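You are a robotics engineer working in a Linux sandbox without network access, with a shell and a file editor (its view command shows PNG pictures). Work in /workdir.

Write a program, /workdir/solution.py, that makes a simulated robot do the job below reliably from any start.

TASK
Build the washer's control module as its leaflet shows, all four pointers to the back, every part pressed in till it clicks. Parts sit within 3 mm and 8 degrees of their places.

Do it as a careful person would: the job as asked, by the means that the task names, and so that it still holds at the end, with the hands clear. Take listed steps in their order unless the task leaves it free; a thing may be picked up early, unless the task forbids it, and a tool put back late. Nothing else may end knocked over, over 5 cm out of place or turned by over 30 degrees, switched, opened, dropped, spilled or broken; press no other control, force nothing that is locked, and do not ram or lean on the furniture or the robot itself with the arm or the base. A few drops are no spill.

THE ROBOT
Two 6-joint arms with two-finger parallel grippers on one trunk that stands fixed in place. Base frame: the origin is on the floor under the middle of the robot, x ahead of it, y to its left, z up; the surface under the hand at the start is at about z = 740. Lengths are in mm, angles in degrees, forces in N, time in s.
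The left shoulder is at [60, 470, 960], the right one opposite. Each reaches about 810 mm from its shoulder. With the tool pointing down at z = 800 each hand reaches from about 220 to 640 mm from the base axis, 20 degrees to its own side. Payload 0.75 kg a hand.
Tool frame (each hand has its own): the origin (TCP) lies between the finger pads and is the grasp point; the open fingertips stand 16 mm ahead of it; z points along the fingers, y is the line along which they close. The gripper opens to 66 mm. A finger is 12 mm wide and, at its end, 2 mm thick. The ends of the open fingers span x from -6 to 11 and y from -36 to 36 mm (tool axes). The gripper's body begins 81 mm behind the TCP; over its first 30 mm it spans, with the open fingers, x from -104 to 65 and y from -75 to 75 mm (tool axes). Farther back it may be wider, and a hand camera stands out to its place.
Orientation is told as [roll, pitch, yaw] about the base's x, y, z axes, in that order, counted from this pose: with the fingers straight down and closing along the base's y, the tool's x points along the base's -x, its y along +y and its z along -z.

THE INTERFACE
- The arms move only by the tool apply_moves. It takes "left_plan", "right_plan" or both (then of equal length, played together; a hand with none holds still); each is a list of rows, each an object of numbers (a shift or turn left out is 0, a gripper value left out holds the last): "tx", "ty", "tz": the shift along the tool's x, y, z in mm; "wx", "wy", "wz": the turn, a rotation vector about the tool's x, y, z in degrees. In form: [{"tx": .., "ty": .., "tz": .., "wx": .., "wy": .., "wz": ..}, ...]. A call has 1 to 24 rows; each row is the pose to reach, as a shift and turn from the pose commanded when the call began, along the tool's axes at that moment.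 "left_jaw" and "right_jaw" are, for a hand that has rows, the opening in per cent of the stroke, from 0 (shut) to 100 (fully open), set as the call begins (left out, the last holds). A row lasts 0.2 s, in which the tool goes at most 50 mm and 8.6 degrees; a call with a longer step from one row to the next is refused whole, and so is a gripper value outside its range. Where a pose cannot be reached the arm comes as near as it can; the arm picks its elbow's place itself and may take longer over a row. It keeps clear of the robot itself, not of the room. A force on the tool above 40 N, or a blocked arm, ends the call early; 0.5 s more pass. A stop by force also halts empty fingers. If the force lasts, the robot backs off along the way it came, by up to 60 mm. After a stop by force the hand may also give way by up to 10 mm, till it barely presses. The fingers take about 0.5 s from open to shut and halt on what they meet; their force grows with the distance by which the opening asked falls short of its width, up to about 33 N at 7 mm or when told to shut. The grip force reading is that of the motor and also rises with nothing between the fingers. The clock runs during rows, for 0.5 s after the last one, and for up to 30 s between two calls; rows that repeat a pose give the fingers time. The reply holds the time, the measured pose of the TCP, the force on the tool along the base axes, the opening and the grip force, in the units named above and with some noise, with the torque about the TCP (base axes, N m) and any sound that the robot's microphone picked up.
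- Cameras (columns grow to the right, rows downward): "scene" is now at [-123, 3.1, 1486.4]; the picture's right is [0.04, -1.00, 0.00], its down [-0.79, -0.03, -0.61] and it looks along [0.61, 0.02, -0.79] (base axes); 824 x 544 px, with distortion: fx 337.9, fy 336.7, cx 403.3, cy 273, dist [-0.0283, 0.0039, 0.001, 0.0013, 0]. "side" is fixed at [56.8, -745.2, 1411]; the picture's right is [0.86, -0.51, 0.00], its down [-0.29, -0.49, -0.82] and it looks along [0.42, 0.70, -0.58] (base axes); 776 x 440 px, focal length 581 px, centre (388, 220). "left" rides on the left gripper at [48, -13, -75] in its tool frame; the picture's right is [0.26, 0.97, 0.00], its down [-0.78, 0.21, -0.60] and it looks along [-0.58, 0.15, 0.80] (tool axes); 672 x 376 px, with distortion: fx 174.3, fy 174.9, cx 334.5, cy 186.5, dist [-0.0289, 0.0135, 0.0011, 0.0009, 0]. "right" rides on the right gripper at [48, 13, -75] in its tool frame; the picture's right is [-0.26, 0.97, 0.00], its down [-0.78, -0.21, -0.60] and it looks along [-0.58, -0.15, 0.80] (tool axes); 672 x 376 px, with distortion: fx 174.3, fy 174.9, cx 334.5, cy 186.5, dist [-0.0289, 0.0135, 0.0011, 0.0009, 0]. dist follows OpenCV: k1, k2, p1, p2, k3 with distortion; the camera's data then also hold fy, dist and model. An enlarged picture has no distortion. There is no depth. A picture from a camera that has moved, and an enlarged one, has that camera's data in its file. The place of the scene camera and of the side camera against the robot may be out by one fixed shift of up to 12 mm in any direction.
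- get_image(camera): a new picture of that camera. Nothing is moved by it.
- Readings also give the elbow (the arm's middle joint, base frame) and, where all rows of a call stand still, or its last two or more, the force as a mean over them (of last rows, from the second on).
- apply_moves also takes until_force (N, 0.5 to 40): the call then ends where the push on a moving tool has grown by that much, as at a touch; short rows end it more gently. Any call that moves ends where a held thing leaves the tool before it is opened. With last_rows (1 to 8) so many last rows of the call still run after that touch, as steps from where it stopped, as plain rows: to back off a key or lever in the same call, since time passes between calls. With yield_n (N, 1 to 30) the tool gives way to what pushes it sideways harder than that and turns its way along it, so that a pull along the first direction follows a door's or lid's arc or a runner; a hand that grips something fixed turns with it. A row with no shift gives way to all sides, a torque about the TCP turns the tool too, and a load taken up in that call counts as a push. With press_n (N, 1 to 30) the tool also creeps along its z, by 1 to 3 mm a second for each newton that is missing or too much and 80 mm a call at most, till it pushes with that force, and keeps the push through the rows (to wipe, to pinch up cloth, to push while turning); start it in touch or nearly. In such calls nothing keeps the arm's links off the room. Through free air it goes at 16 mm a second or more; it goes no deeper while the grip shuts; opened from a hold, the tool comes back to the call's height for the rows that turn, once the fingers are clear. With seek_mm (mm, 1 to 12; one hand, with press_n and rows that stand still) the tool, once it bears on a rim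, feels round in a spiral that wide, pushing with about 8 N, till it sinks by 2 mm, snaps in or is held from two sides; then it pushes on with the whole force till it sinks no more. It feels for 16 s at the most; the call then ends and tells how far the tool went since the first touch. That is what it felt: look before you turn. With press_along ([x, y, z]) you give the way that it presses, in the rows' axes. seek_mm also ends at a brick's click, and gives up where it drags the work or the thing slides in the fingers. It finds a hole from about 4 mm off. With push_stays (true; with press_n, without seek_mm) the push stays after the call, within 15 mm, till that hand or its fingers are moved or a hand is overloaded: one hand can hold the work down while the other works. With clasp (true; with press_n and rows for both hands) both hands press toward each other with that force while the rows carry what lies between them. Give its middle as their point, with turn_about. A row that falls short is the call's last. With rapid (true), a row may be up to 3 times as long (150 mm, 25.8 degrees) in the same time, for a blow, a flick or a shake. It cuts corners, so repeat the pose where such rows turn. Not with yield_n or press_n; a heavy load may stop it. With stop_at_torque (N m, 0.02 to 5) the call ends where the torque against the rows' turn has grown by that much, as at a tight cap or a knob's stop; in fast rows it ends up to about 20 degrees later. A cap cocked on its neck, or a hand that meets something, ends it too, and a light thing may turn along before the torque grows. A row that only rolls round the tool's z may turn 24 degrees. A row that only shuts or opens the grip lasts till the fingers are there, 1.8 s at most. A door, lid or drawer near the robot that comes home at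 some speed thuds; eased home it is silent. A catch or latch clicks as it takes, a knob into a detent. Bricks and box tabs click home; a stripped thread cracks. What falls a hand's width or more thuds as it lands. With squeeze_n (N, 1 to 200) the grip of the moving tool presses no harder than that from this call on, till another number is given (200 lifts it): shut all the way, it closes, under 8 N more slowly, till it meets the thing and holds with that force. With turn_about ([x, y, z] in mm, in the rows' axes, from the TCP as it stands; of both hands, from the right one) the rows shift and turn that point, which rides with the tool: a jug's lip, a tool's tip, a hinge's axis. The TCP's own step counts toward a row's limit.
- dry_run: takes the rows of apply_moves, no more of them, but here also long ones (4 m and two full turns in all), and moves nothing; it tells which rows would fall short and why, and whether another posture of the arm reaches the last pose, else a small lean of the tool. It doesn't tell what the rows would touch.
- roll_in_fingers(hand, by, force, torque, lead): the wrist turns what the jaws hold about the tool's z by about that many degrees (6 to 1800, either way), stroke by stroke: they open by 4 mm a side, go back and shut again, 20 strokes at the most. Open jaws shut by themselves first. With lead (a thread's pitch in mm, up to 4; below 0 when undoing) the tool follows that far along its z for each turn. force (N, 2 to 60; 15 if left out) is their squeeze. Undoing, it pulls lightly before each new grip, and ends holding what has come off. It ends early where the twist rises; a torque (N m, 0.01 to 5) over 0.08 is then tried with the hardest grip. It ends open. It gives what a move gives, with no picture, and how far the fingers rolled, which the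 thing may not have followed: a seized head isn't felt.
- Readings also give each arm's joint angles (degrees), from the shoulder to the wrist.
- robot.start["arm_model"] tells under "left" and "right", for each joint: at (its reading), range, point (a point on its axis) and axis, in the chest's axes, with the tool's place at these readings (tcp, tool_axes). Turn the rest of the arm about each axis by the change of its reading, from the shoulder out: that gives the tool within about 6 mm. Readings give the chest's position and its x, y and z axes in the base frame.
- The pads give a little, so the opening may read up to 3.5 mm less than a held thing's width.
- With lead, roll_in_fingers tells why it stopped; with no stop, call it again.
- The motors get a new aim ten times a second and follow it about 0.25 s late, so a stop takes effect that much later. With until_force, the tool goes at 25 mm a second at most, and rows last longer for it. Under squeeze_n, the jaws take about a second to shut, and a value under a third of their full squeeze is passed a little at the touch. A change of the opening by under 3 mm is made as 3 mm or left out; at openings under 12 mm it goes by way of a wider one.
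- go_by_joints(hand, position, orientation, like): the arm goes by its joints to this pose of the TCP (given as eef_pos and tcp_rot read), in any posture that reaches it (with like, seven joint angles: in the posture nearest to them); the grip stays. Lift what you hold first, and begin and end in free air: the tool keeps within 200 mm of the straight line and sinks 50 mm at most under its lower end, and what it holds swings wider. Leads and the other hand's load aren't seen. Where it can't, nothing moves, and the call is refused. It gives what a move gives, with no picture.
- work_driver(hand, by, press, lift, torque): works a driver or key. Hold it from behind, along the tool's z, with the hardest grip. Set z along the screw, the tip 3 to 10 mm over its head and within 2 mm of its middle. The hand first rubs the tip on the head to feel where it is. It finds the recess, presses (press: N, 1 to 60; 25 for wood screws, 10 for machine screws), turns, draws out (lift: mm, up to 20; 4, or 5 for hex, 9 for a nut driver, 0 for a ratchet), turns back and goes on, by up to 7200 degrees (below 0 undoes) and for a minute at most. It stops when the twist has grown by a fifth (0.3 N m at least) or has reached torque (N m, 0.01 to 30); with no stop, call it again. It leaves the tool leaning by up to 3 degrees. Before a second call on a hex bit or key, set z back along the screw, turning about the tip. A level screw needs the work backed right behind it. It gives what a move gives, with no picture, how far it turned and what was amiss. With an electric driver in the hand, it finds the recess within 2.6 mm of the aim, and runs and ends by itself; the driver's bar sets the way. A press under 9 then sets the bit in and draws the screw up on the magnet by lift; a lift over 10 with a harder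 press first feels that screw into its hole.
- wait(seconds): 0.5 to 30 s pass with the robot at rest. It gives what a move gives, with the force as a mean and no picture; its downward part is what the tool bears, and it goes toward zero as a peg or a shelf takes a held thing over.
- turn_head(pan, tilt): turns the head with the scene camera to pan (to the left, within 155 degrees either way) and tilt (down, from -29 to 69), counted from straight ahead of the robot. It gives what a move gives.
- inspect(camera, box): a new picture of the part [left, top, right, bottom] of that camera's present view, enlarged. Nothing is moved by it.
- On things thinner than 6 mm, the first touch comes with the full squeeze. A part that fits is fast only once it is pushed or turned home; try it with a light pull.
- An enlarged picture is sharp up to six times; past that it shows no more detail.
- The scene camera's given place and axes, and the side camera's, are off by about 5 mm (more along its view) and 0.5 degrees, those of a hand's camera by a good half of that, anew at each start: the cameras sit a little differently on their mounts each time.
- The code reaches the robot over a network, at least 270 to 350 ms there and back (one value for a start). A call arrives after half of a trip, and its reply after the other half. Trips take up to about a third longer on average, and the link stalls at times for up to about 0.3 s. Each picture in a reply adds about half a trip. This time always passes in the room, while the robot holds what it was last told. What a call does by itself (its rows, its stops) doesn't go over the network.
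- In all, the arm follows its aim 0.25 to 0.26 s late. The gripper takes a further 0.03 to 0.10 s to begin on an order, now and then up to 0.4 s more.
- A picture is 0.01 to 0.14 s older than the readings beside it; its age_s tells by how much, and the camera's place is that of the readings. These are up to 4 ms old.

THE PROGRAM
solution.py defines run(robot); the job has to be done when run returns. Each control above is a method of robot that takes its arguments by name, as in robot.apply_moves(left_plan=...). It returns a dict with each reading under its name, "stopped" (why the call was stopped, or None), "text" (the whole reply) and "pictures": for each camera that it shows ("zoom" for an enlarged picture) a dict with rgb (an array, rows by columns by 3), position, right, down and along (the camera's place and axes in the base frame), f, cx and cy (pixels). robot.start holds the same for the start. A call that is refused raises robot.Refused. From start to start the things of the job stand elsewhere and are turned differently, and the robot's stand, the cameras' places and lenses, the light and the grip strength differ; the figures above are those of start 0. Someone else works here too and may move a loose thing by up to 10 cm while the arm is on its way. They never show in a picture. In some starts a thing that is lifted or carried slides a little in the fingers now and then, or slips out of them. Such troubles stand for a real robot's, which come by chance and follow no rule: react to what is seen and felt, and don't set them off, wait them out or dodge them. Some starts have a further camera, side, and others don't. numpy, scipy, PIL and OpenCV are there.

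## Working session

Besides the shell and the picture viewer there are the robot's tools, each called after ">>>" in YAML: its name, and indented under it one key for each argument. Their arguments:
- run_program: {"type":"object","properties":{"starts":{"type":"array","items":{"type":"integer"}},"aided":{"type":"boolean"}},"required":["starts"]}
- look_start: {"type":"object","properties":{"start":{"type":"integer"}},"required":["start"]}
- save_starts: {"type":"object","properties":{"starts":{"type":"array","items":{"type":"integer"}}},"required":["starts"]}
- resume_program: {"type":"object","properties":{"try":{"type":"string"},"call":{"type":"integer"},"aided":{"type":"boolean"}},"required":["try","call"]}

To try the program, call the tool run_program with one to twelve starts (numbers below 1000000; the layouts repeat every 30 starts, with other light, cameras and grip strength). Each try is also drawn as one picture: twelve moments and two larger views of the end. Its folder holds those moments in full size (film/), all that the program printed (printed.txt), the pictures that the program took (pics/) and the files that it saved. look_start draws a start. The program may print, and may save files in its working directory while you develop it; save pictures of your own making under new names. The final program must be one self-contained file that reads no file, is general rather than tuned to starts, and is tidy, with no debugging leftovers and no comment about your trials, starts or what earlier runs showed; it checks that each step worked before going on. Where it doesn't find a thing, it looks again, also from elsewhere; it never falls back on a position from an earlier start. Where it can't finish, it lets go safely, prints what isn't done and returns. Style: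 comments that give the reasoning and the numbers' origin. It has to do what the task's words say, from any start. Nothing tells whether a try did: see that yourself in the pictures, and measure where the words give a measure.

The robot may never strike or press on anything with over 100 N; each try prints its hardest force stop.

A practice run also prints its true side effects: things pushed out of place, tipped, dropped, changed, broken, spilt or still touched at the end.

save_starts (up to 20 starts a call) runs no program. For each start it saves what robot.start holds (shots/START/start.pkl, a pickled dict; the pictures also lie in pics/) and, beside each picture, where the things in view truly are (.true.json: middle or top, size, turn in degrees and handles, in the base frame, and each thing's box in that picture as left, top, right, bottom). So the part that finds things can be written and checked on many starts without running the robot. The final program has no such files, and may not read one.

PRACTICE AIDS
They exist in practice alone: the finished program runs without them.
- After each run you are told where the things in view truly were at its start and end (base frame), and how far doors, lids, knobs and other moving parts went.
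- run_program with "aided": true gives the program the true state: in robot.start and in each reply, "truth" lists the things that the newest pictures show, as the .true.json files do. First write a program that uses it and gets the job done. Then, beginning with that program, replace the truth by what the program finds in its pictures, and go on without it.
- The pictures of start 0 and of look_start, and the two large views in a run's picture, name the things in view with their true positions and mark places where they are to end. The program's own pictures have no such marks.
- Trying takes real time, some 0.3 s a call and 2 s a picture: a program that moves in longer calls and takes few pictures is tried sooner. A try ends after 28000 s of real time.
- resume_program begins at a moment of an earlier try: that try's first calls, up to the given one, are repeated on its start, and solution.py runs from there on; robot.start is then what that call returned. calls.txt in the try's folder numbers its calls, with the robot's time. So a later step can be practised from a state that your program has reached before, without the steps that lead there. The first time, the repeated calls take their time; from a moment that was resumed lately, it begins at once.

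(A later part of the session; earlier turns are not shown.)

```bash
cd /workdir && cat src/c_models.py
```

```text
# ---------------------------------------------------------------------------------------------
# The things of the job. Their sizes were measured in close pictures; where they are is found anew
# in each run. Every thing has X to the back, Y to the left and Z up when it is built in.
# ---------------------------------------------------------------------------------------------

class Kind:
    """A kind of thing. Handles are the boxes on it, as (middle, size), that the fingers may take.

    A loose part's origin is the middle of the face that comes to rest on its seat."""

    def __init__(self, name, shape, handles, entry, pins=0.0, pitch=0.0, ups=(EZ,), round=False):
        self.name, self.shape, self.pins, self.pitch, self.round = name, shape, pins, pitch, round
        self.entry = entry  # how far above its seat it begins to engage
        self.turns = [np.eye(4), spin(180)] if pins else [np.eye(4)]  # these look and fit alike
        self.handles = [(np.array(middle, float), np.array(size, float)) for middle, size in handles]
        self.height = self.handles[0][0][2] + self.handles[0][1][2] / 2
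        self.middle = np.array([0, 0, self.height / 2])
        self.radius = np.linalg.norm(shape.corners - self.middle, axis=1).max()
        self.colours = list(dict.fromkeys(solid[2] for solid in shape.solids))
        self.colour = self.colours[0]
        edges = shape.edges[shape.edges[:, 13] == 0]
        self.probes = np.unique(np.round(np.vstack(  # points all over it, about 3 mm apart
            [np.linspace(e[0:3], e[3:6], int(np.linalg.norm(e[3:6] - e[0:3]) / 3) + 2)
             + e[12] * (e[6:9] + e[9:12]) * 0.8 for e in edges]), 1), axis=0)
        self.area = ConvexHull(shape.corners[shape.corners[:, 2] >= 0]).area / 4  # mean silhouette
        # How it can rest on a flat top, by the axis that then points up; the usual way first.
        # A plug may also stay tilted, on the tip of one blade and the edge beside that.
        aslant = [unit((0, pins, (self.handles[0][1][1] - pitch - 0.5) / 2))] if pins else []
        self.rests, self.tilts = ([pose(Rotation.align_vectors([EZ], [up])[0].as_matrix())
                                   for up in axes] for axes in (ups, aslant))

    def resting(self, rest, yaw, x, y, level):
        """Its pose with its middle over (x, y) when it rests on a level."""
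        T = spin(yaw) @ self.rests[rest] @ shift(-self.middle)
        return shift(x, y, level - apply(T, self.shape.corners)[:, 2].min()) @ T


def knob_kind(name, width, height=18.5):
    shape, r = Shape(), width / 2
    shape.cone(0, 0, 0, height - 1.2, r, r - 0.2, "white", 32, (0.3, 0.5))
    shape.cone(0, 0, height - 1.2, height, r - 0.2, r - 1.3, "white", 32, (0, 1))
    shape.box(0.475 * r, 0, height, height + 0.3, 0.83 * r, 2.2, "red")  # the pointer
    shape.cone(0, 0, -0.1, 0, 3.5, 3.5, "black", 8, weight=0)            # the hole for the shaft
    return Kind(name, shape, [((0, 0, height / 2), (width, width, height))], 14.3,
                ups=(EZ, -EZ, EX), round=True)


def plug_kind(name, colour, size, pins=7.0, pitch=7.0, radius=0.8):
    """A box on two blades."""
    shape, (length, width, height) = Shape(), size
    foot, ups, blade = 0.0, [EX, EY, -EZ], (4.5 if pitch < 8 else 5.5)
    if name == "clip":  # its plate makes it lean when it lies
        foot, ups = 3.0, [unit((0, 1, -0.085)), unit((1, 0, -0.48)), -EZ]
        shape.box(0, 0, 0, foot, 26, 14, colour, radius)
    shape.box(0, 0, max(foot - 1, 0), height, length, width, colour, radius)
    if name == "display":  # it can stand on its blades, and its digits tell which face is the top
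        ups.insert(0, EZ)
        shape.box(0, 0, height, height + 0.1, 9, 14, "red", weight=0)
    for y in (-pitch / 2, pitch / 2):
        tip = rectangle(0, y, -pins, blade / 2, 0.5)
        shape.box(0, y, 2 - pins, 0, blade, 1.2, "brass", weight=0.5)
        shape.solid(np.r_[rectangle(0, y, 2 - pins, blade, 1.2), tip], "brass")
        shape.outline(tip, -EZ, 0.5)
    handles = [((0, 0, (foot + height) / 2), (length, width, height - foot))]
    if name == "clip":  # the pads may reach over the edges of its plate
        handles.append(((0, 0, foot / 2), (26, 14, 12)))
    return Kind(name, shape, handles, pins, pins, pitch, ups)


KINDS = {kind.name: kind for kind in (
    plug_kind("clip", "cream", (12, 12, 17), radius=0.6),
    plug_kind("black relay", "black", (16, 20, 20), 8, 10),
    plug_kind("blue relay", "blue", (16, 20, 20), 8, 10),
    plug_kind("jumper", "red", (12, 15, 15)),
    plug_kind("fuse", "orange", (10, 15, 17)),
    plug_kind("display", "black", (20, 28, 13), 8, 12),
    plug_kind("green key", "green", (13, 18, 11), radius=1.8),
    plug_kind("yellow key", "yellow", (13, 18, 11), radius=1.8),
    plug_kind("blue key", "blue", (13, 18, 11), radius=1.8),
    knob_kind("dial", 38),
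    knob_kind("knob", 21))}

BOARD_THICKNESS = 1.7
RIB_TOP = 14.0  # the housing's origin is on the mat, a board's in the middle of its upper face
BOARD_PLACES = {"main board": shift(37, 0, RIB_TOP + BOARD_THICKNESS),
                "knob board": shift(-37, 0, RIB_TOP + BOARD_THICKNESS)}

# The leaflet's steps 3 to 7: the part, what carries its socket, and its seat on that.
STEPS = (
    (("clip", "housing", (0, 62, 16.1)), ("clip", "housing", (0, -62, 16.1))),
    (("blue relay", "main board", (6, 30, 10.5)), ("blue relay", "main board", (6, -30, 10.5)),
     ("black relay", "main board", (6, 58, 10.5)), ("black relay", "main board", (6, -58, 10.5))),
    (("jumper", "main board", (-14, 78, 10.5)), ("fuse", "main board", (14, -78, 10.5))),
    (("green key", "knob board", (-14, -16, 9.5)), ("yellow key", "knob board", (-14, -44, 9.5)),
     ("blue key", "knob board", (-14, -72, 9.5)), ("display", "knob board", (2, 16, 10.5))),
    (("knob", "knob board", (13, -44, 6)), ("knob", "knob board", (13, -16, 6)),
     ("knob", "knob board", (13, -72, 6)), ("dial", "knob board", (2, 56, 6))))
SOCKET_WIDTHS = {"relay": 20, "display": 21, "key": 14.1, "jumper": 15, "fuse": 15, "clip": 15}


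def add_sockets(shape, carrier, floor):
    for name, on, (x, y, top) in itertools.chain(*STEPS):
        kind = KINDS[name]
        if on == carrier and kind.round:
            shape.box(x, y, 0, 6, 13, 13, "grey", 0.3)
            shape.cone(x, y, 6, 19.1, 3, 3, "grey", 12, (0.5, 0.5))
            shape.cone(x, y, 19.1, 20.3, 3, 1.9, "grey", 12, (0, 1))
        elif on == carrier:
            width = SOCKET_WIDTHS[name.split()[-1]]
            shape.box(x, y, floor, top, width, width, "white" if name == "clip" else kind.colour)
            for side in (-0.5, 0.5):
                shape.outline(rectangle(x, y + side * kind.pitch, top, width * 0.12 + 4.7, 1.7),
                              weight=0.4)


def housing_shape():
    shape, length, width, floor, rim, wall = Shape(), 144.2, 196.2, 6.2, 11.1, 3.1
    shape.box(0, 0, 0, floor, length - 1, width - 1, "white", weight=0)
    for side in (-1, 1):
        shape.box(side * (length - wall) / 2, 0, 0, rim, wall, width, "white", weight=0)
        shape.box(0, side * (width - wall) / 2, 0, rim, length, wall, "white", weight=0)
        shape.box(side * 37, 92, floor, rim + 0.05, 32, 5.9, "cream" if side > 0 else "green")
        for y in (-62, 0, 62):
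            shape.box(side * 37, y, floor, RIB_TOP, 48, 6, "white")
    for z, inset, face, weight in ((rim, 0, EZ, 1), (3.4, 0, -EZ, 0.3),
                                   (rim, 2 * wall, EZ, 1), (floor, 2 * wall, -EZ, 0.5)):
        ring = rectangle(0, 0, z, length - inset, width - inset)
        for k, outward in enumerate((-EY, EX, EY, -EX)):
            shape.line(ring[k], ring[(k + 1) % 4], -outward if inset else outward, face,
                       weight=weight)
    for x, y in ((54, 80), (20, -80), (-54, 80), (-38, -84)):  # the posts for the boards' holes
        shape.cone(x, y, floor, RIB_TOP, 4.5, 4.5, "white", 16, (0.3, 1))
        shape.cone(x, y, RIB_TOP, 19.8, 2.25, 2.25, "white", 10, (0, 0))
        shape.cone(x, y, 19.8, 22.6, 2.25, 0.3, "white", 10, (0, 0))
    add_sockets(shape, "housing", floor)
    return shape


def board_shape(name):
    shape, main = Shape(), name == "main board"
    shape.box(0, 0, -BOARD_THICKNESS, 0, 54, 176, "cream" if main else "green")
    for x, y in ((17, 80), (-17, -80)) if main else ((-17, 80), (-1, -84)):
        shape.outline(circle(x, y, 0, 2.6))
    add_sockets(shape, name, 0)
    if main:  # the transformer with its coil, and two capacitors
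        shape.box(0, 0, 0, 22, 26, 22, "black", 0.4)
        shape.box(0, 0, 2.7, 19, 30.4, 12.3, "yellow", 1.5)
        for y in (-40, 40):
            shape.cone(-20.8, y, 0, 9.8, 4, 4, "blue", 12)
    return shape


# The tray's origin is on its mat, in the middle between the rails, where the housing lies.
MAT_BACK, MAT_FRONT, MAT_SIDE, MAT_HEIGHT = 99.0, -217.0, 356.0, 11.0
# The nests in which plugs can stand: the middle of the top, and the pitch of the blades that fit.
NESTS = [((x, y, 9.7 if pitch > 7 else 8.8), pitch) for x, row in (
    (-58.8, {315: 10, 260: 12, 205: 10, 150: 10}),
    (-114.0, {315: 7, 260: 10, 205: 7, 150: 7, -150: 7, -205: 7, -260: 7, -315: 7}))
    for y, pitch in row.items()]
STAND_PLACES = {"main board": shift(36, 230, 10 + BOARD_THICKNESS),
                "knob board": shift(36, -230, 10 + BOARD_THICKNESS), "housing": shift(0.9)}


def tray_shape():
    shape, x, length = Shape(), (MAT_BACK + MAT_FRONT) / 2, MAT_BACK - MAT_FRONT
    shape.box(x, 0, -MAT_HEIGHT, 0, length + 4, 2 * MAT_SIDE + 4, "mat", weight=0)
    shape.outline(rectangle(x, 0, 0, length + 0.3, 2 * MAT_SIDE - 0.6))
    shape.box(-206, 286, 0, 0.1, 14.5, 120.5, "cream", weight=0)  # the label
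    # Seen from the front, this strip along the back edge can hide what lies on the table behind it.
    shape.box(MAT_BACK - 2, 0, -1, 0.05, 8, 2 * MAT_SIDE, "grey", weight=0)
    for side in (-1, 1):
        shape.box(x, side * 364.1, -5, 19.8, length + 3, 12.8, "wood", 1.0)
        for y in (175, 285):
            shape.box(36, side * y, 0, 10, 60, 7.8, "wood")
    for (x, y, top), pitch in NESTS:
        length, width = 14.7 if pitch > 7 else 13.7, pitch + 11.1
        shape.box(x, y, 0, top, length, width, "wood", weight=0.6)
        shape.outline(rectangle(x, y, top, length - 8.2, width - 8.2), weight=0.6)
    return shape


TRAY = tray_shape()
# The boards are taken by the transformer or a socket, the housing by a clip's socket or a rib.
CARRIERS = {kind.name: kind for kind in (
    Kind("housing", housing_shape(), [((0, y, 11.2), (15, 15, 9.8)) for y in (-62, 62)]
         + [((-50, y, 10.1), (22, 6, 7.8)) for y in (-62, 0, 62)], 0.0),
    Kind("main board", board_shape("main board"), [((0, 0, 11), (26, 22, 22))], 8.6),
    Kind("knob board", board_shape("knob board"), [((2, 16, 5.25), (21, 21, 10.5))]
         + [((-14, y, 4.75), (14.1, 14.1, 9.5)) for y in (-16, -44)], 8.6))}

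TIP = np.array([3.0, 0.0, 15.5])  # the middle between the fingers' ends, in the tool's axes
TIP_WIDTH = 10.0


def finger_section(back, opening):
    """The corners of the finger on the +y side, so far back from its end."""
    x = (TIP[0] - TIP_WIDTH / 2 - 0.458 * back, TIP[0] + TIP_WIDTH / 2 + 0.25 * back)
    y = (opening / 2 + 0.08 * back, opening / 2 + 1.3 + 0.49 * back)
    return np.array([(x[i], y[j], TIP[2] - back) for i, j in ((0, 0), (1, 0), (1, 1), (0, 1))])


def fingers_shape(opening):
    shape = Shape()
    near, far, root = (finger_section(back, opening) for back in (0, 60, 0))
    root = far * (1, 1, 0) + (0, 0, -80)
    for side in (-1, 1):
        for a, b in ((near, far), (far, root)):
            shape.solid(np.r_[a, b] * (1, side, 1), "black")
    return shape


# The boxes of the gripper's body: the fingers' rail, the hand camera, the block opposite to it.
HAND_BOXES = (((-38, -77, -102), (30, 77, -78)), ((44, -26, -91), (62, 26, -73)),
              ((-120, -24, -142), (-70, 24, -98)))


def hand_outline():
    """Points on the shut hand, densest at the fingertips, and which way each moves as it opens."""
    finger, body = [], []
    for back in (0, 2, 4.5, 7, 10, 13, 17, 22, 28, 35, 43, 52, 60):
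        section = finger_section(back, 0)
        for a, b in zip(section, np.roll(section, -1, 0)):
            count = int(np.linalg.norm(b - a) / (3.4 + 0.16 * back)) + 1
            finger += list(a + np.arange(count)[:, None] / count * (b - a))
    for low, high in HAND_BOXES:
        xs, ys = (np.linspace(low[k], high[k], int((high[k] - low[k]) / 14) + 2) for k in (0, 1))
        body += [(x, y, high[2]) for x in xs[[0, -1]] for y in ys]
        body += [(x, y, high[2]) for x in xs[1:-1] for y in ys[[0, -1]]]
        body += [(x, y, low[2]) for x in xs[[0, -1]] for y in ys[[0, -1]]]
    sides = np.repeat([1.0, -1.0, 0.0], [len(finger), len(finger), len(body)])
    return np.vstack([finger, np.multiply(finger, (1, -1, 1)), body]), sides


HAND_POINTS, HAND_SIDES = hand_outline()


def hand_points(opening):
    return HAND_POINTS + np.outer(HAND_SIDES, EY) * opening / 2
```

```bash
cd /workdir && cat src/d_view.py
```

```text
# ---------------------------------------------------------------------------------------------
# Pictures, and fitting shapes to them by their edges.
# ---------------------------------------------------------------------------------------------

class View:
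    """A picture without distortion. T is the camera's pose: x right, y down, z along."""

    def __init__(self, picture):
        self.rgb = np.ascontiguousarray(picture["rgb"])
        self.f, self.centre = float(picture["f"]), np.array([picture["cx"], picture["cy"]], float)
        axes = np.c_[picture["right"], picture["down"], picture["along"]]
        self.T = pose(Rotation.from_matrix(axes).as_matrix(), picture["position"])
        self.height, self.width = self.rgb.shape[:2]
        if picture.get("dist") is not None:
            K = np.array([[self.f, 0, self.centre[0]],
                          [0, picture.get("fy", self.f), self.centre[1]], [0, 0, 1]])
            plain = K.copy()
            plain[1, 1] = self.f
            self.rgb = cv2.undistort(self.rgb, K, np.asarray(picture["dist"], float), None, plain)
        self.image = cv2.GaussianBlur(self.rgb.astype(np.float32), (0, 0), 0.8)
        self.covers = []               # what stands before this camera itself
        self.white = np.full(3, 200.0)  # how white looks to it

    def lens(self):
        return np.array([[self.f, 0, self.centre[0]], [0, self.f, self.centre[1]], [0, 0, 1]])

    def facing(self, point, size, grain):
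        """What this camera would show if turned to a point: size mm, at grain mm to a pixel."""
        eye, count = self.T[:3, 3], int(size / grain)
        along = unit(point - eye)
        right = unit(np.cross(self.T[:3, 1], along))
        axes = np.c_[right, np.cross(along, right), along]
        f = np.linalg.norm(point - eye) / grain
        fine = int(np.clip(self.f / f, 1, 4))  # drawn finer first, so that no detail aliases
        middle = (count * fine - 1) / 2
        back = self.lens() @ self.T[:3, :3].T @ axes @ np.linalg.inv(
            [[f * fine, 0, middle], [0, f * fine, middle], [0, 0, 1]])
        rgb = cv2.warpPerspective(self.rgb, back, (count * fine,) * 2,
                                  flags=cv2.INTER_LINEAR | cv2.WARP_INVERSE_MAP)
        return self.derived(cv2.resize(rgb, (count, count), interpolation=cv2.INTER_AREA), f,
                            np.full(2, (count - 1) / 2), axes)

    def scaled(self, scale):
        rgb = cv2.resize(self.rgb, None, fx=scale, fy=scale, interpolation=cv2.INTER_AREA)
        return self.derived(rgb, self.f * scale, (self.centre + 0.5) * scale - 0.5, self.T[:3, :3])

    def derived(self, rgb, f, centre, axes):
        view = View(dict(rgb=rgb, f=f, cx=centre[0], cy=centre[1], position=self.T[:3, 3],
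                         right=axes[:, 0], down=axes[:, 1], along=axes[:, 2]))
        view.covers, view.white = self.covers, self.white
        return view

    def outline(self, corners):
        """The outline of a convex solid, cut off 10 mm before the camera, in 1/16 pixels."""
        seen = (corners - self.T[:3, 3]) @ self.T[:3, :3]
        near = seen[:, 2] < 10
        if near.all():
            return np.full((1, 1, 2), -99, np.int32)
        if near.any():
            a, way = seen[near][:, None], seen[~near] - seen[near][:, None]
            seen = np.r_[seen[~near], (a + way * (10 - a[..., 2:]) / way[..., 2:]).reshape(-1, 3)]
        return cv2.convexHull((self.pixels(seen) * 16).round().astype(np.int32))

    def paint(self, image, corners, value):
        cv2.fillConvexPoly(image, self.outline(corners), value, shift=4)

    def cast(self, shape, T, depth, labels, label):
        """Draws a shape into a picture of depths, and label(colour) where it is the nearest."""
        into = inverse(T) @ self.T
        for corners, planes, colour in shape.solids:
            u, v, width, height = cv2.boundingRect(self.outline(apply(T, corners)) // 16)
            us = np.arange(max(u, 0), min(u + width + 1, self.width))
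            vs = np.arange(max(v, 0), min(v + height + 1, self.height))
            if not (len(us) and len(vs)):
                continue
            across, down = (us - self.centre[0]) / self.f, (vs[:, None] - self.centre[1]) / self.f
            enter, leave = np.float32(0), np.float32(1e5)
            for (nx, ny, nz), outside in zip(planes[:, :3] @ into[:3, :3],
                                             planes[:, :3] @ into[:3, 3] + planes[:, 3]):
                rate = np.float32(nx * across + nz + 1e-7) + np.float32(ny * down)
                cross = np.float32(-outside) / np.where(rate == 0, np.float32(1e-9), rate)
                enter = np.maximum(enter, np.where(rate < 0, cross, 0))
                leave = np.minimum(leave, np.where(rate < 0, 1e5, cross))
            window = np.s_[vs[0]:vs[-1] + 1, us[0]:us[-1] + 1]
            front = (enter < leave) & (enter < depth[window])
            depth[window][front], labels[window][front] = enter[front], label(colour)

    def pixels(self, points):
        """Where points, given in the camera's axes, lie in the picture."""
        return points[..., :2] / np.maximum(points[..., 2:], 1.0) * self.f + self.centre

    def project(self, points):
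        return self.pixels(apply(inverse(self.T), points))

    def inside(self, uv, border=0):
        return ((uv[..., 0] >= border) & (uv[..., 0] < self.width - 1 - border)
                & (uv[..., 1] >= border) & (uv[..., 1] < self.height - 1 - border))

    def rays(self, uv):
        flat = (np.asarray(uv, float) - self.centre) / self.f
        return unit(np.concatenate([flat, np.ones_like(flat[..., :1])], -1)) @ self.T[:3, :3].T

    def on_level(self, uv, z):
        rays = self.rays(uv)
        return self.T[:3, 3] + rays * ((z - self.T[2, 3]) / rays[..., 2:])

    def colours(self, uv):
        uv = uv.astype(np.float32).reshape(len(uv), -1, 2)
        return cv2.remap(self.image, uv[..., 0], uv[..., 1], cv2.INTER_LINEAR,
                         borderMode=cv2.BORDER_REPLICATE)


def edge_points(edges, index, along, eye):
    """Points on edges, moved out over the rounding: to the outline, or to the crease's middle."""
    e = edges[index]
    points = e[:, 0:3] + along[:, None] * (e[:, 3:6] - e[:, 0:3])
    way = unit(e[:, 3:6] - e[:, 0:3])
    sight = eye - points
    middle = unit(e[:, 6:9] + e[:, 9:12])
    across = unit(np.cross(way, sight))
    across *= np.where((across * middle).sum(1) < 0, -1, 1)[:, None]
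    outline = ((e[:, 6:9] * sight).sum(1) > 0) != ((e[:, 9:12] * sight).sum(1) > 0)
    return points + e[:, 12:13] * np.where(outline[:, None], across, middle), way, outline


class Samples:
    """Points along those edges of a shape at pose T that a view shows.

    Covers are (shape, pose, margin) of other things that may stand in the way."""

    def __init__(self, view, shape, T, covers=(), spacing=5.0, limit=900):
        edges = shape.edges
        to_camera = inverse(view.T) @ T
        self.eye = eye = inverse(to_camera)[:3, 3]
        sight = unit(eye - (edges[:, 0:3] + edges[:, 3:6]) / 2)
        first, second = (edges[:, 6:9] * sight).sum(1), (edges[:, 9:12] * sight).sum(1)
        shown = np.where(edges[:, 13] > 0, (first > 0) != (second > 0), (first > 0) | (second > 0))
        ends = apply(to_camera, edges[:, :6].reshape(-1, 2, 3))
        shown &= (edges[:, 14] > 0) & (ends[..., 2].max(1) > 20)
        ends[..., 2] = ends[..., 2].clip(20)
        length = np.linalg.norm(np.diff(view.pixels(ends), axis=1)[:, 0], axis=1)
        count = np.where(shown, np.round(length / spacing + 0.2), 0).clip(0, 300).astype(int)
        index = np.repeat(np.arange(len(edges)), count)
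        along = (np.arange(len(index)) - np.repeat(np.cumsum(count) - count, count) + 0.5)
        along = along / count[index]
        points, way, outline = edge_points(edges, index, along, eye)
        seen = apply(to_camera, points)
        keep = np.flatnonzero(view.inside(view.pixels(seen), 4) & (seen[:, 2] > 20))
        keep = keep[::1 + len(keep) // (2 * limit)]
        keep = keep[~shape.hides(points[keep] + 0.3 * unit(eye - points[keep])
                                 + edges[index[keep], 12:13] * unit(eye - points[keep]) * 2, eye)]
        for other, where, margin in covers:
            into = inverse(where) @ T
            keep = keep[~other.hides(apply(into, points[keep]), apply(into, eye), margin)]
        self.index, self.along, self.outline = index[keep], along[keep], outline[keep]
        self.points, self.way, self.weight = points[keep], way[keep], edges[self.index, 14]

    def place(self, view, T, points=None):
        """The samples' pixels and the unit normals of their edges there."""
        to_camera = inverse(view.T) @ T
        points = self.points if points is None else points
        uv = view.pixels(apply(to_camera, points))
        tangent = unit(view.pixels(apply(to_camera, points + 0.1 * self.way)) - uv)
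        return uv, np.c_[-tangent[:, 1], tangent[:, 0]]

    def slopes(self, view, T, normals):
        """How the samples move along their normals per mm and per degree of the shape's motion."""
        to_camera = inverse(view.T) @ T
        p = apply(to_camera, self.points)
        push = np.c_[normals, -(normals * p[:, :2]).sum(1) / p[:, 2]] * (view.f / p[:, 2:])
        push = push @ to_camera[:3, :3]
        return np.c_[push, np.cross(self.points, push) * np.pi / 180]


class Profiles:
    """The colour steps that cross each sample's normal within a reach in pixels."""

    def __init__(self, view, uv, normals, reach):
        steps = np.arange(-reach - 2, reach + 3, dtype=float)
        line = uv[:, None] + steps[:, None] * normals[:, None]
        aside = np.c_[normals[:, 1], -normals[:, 0]][:, None]
        colour = sum(view.colours(line + k * aside) for k in (-2, 0, 2)) / 3
        step = np.linalg.norm(colour[:, 2:] - colour[:, :-2], axis=2) / 2
        before, here, after = step[:, :-2], step[:, 1:-1], step[:, 2:]
        peak = (here > before) & (here >= after) & view.inside(line[:, 2:-2], 1)
        bend = np.minimum(before - 2 * here + after, -1e-6)
        self.offset = steps[2:-2] + np.clip((before - after) / (2 * bend), -0.5, 0.5)
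        # A step counts against the light where it lies, so that dark things have edges too.
        contrast = here / (1.5 + 0.02 * colour[:, 2:-2].mean(2))
        self.strength = np.where(peak, contrast ** 2 / (1 + contrast ** 2), 0) \
            * (1 + 0.15 * np.log1p(contrast))

    def nearest(self, moved, width):
        """For each sample, the offset and the worth of the best step near where it now lies."""
        worth = self.strength * np.exp(-0.5 * ((self.offset - moved[:, None]) / width) ** 2)
        best = worth.argmax(1)
        rows = np.arange(len(best))
        return self.offset[rows, best], worth[rows, best]


def draw(view, shape, T, covers=(), image=None, colour=(0, 255, 255)):  # DEV
    image = view.rgb[..., ::-1].copy() if image is None else image  # DEV
    s = Samples(view, shape, T, covers, 4.0, 4000)  # DEV
    for u, v in s.place(view, T)[0]:  # DEV
        cv2.circle(image, (int(round(u * 8)), int(round(v * 8))), 5, colour, -1, cv2.LINE_AA, 3)  # DEV
    return image  # DEV


def direction_maps(view, blur):
    """Eight maps of how strongly the picture has an edge of each direction at each place."""
    dx = cv2.Sobel(view.image, cv2.CV_32F, 1, 0) / 8
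    dy = cv2.Sobel(view.image, cv2.CV_32F, 0, 1) / 8
    xx, yy, xy = (dx * dx).sum(2), (dy * dy).sum(2), (dx * dy).sum(2)
    contrast = (xx + yy) / (2.0 + 0.03 * view.image.mean(2)) ** 2
    strength = contrast / (1 + contrast)
    angle = 0.5 * np.arctan2(2 * xy, xx - yy)
    spread = np.ones((2 * int(blur) + 1,) * 2, np.uint8)
    maps = [strength * np.cos(angle - k * np.pi / 8) ** 8 for k in range(8)]
    maps = np.array([cv2.GaussianBlur(cv2.dilate(m.astype(np.float32), spread), (0, 0), blur)
                     for m in maps])
    return maps - 0.7 * maps.mean(0)  # clutter has edges of all directions, and earns little


def slide(view, shape, guesses, reach, covers=(), stride=3):
    """Slides the edges of each guessed pose over the picture. Returns (score, pose), best first."""
    maps = direction_maps(view, stride * 0.7)
    reach = int(reach // stride * stride)
    maps = np.pad(maps, ((0, 0), (reach, reach), (reach, reach)))
    found = []
    for T in guesses:
        samples = Samples(view, shape, T, [*covers, *view.covers], 7.0, 250)
        if len(samples.points) < 12:
            continue
        uv, normals = samples.place(view, T)
        kinds = np.round(np.arctan2(normals[:, 1], normals[:, 0]) / (np.pi / 8)).astype(int) % 8
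        total = sum(w * maps[k, v:v + 2 * reach + 1:stride, u:u + 2 * reach + 1:stride]
                    for (u, v), k, w in zip(np.round(uv).astype(int), kinds, samples.weight))
        row, column = np.unravel_index(total.argmax(), total.shape)
        before, after = view.rays([uv.mean(0), uv.mean(0) + np.array([column, row]) * stride - reach])
        swing = rot(np.degrees(np.cross(before, after)))  # a slide is a turn about the camera
        eye = view.T[:3, 3]
        found.append((total.max() / samples.weight.sum(), pose(swing, eye - swing @ eye) @ T))
    return sorted(found, key=lambda item: -item[0])


def fit(views, shape, T, spread, covers=(), widths=(8, 5, 3, 2, 1.5), prior=None):
    """Moves a shape until its edges lie on the pictures' edges.

    spread is the doubt in the prior pose (T, if none is given): six standard deviations along and
    about the shape's own axes, or their covariance. Returns the pose, the share of the edges that
    the pictures bear out, and the covariance that is left."""
    prior = T if prior is None else prior
    spread = np.asarray(spread, float)
    trust = np.diag(spread ** -2.0) if spread.ndim == 1 else np.linalg.inv(spread)
    share, normal = 0.0, trust
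    for width in widths:
        parts = []
        for view in views:
            samples = Samples(view, shape, T, [*covers, *view.covers])
            if len(samples.points) >= 5:
                uv, normals = samples.place(view, T)
                parts.append((samples.slopes(view, T, normals), samples.weight,
                              Profiles(view, uv, normals, int(3 * width) + 1)))
        if not parts:
            return T, 0.0, np.linalg.inv(trust)
        slopes = np.vstack([part[0] for part in parts])
        weight = np.concatenate([part[1] for part in parts])
        off, step = motion_of(inverse(prior) @ T), np.zeros(6)
        for _ in range(5):
            matches = [profiles.nearest(rows @ step, width) for rows, _, profiles in parts]
            offset, worth = (np.concatenate(column) for column in zip(*matches))
            miss = offset - slopes @ step
            # Neighbouring samples err together: about five count as one measurement.
            w = weight * worth / (1 + (miss / (0.6 * width)) ** 2) / (5 * (0.5 * width) ** 2)
            normal = trust + slopes.T @ (slopes * w[:, None])
            step = np.linalg.solve(normal, slopes.T @ (w * offset) - trust @ off)
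        T = T @ nudge(step)
        share = (weight * worth.clip(0, 1)).sum() / weight.sum()
    return T, share, np.linalg.inv(normal)
```

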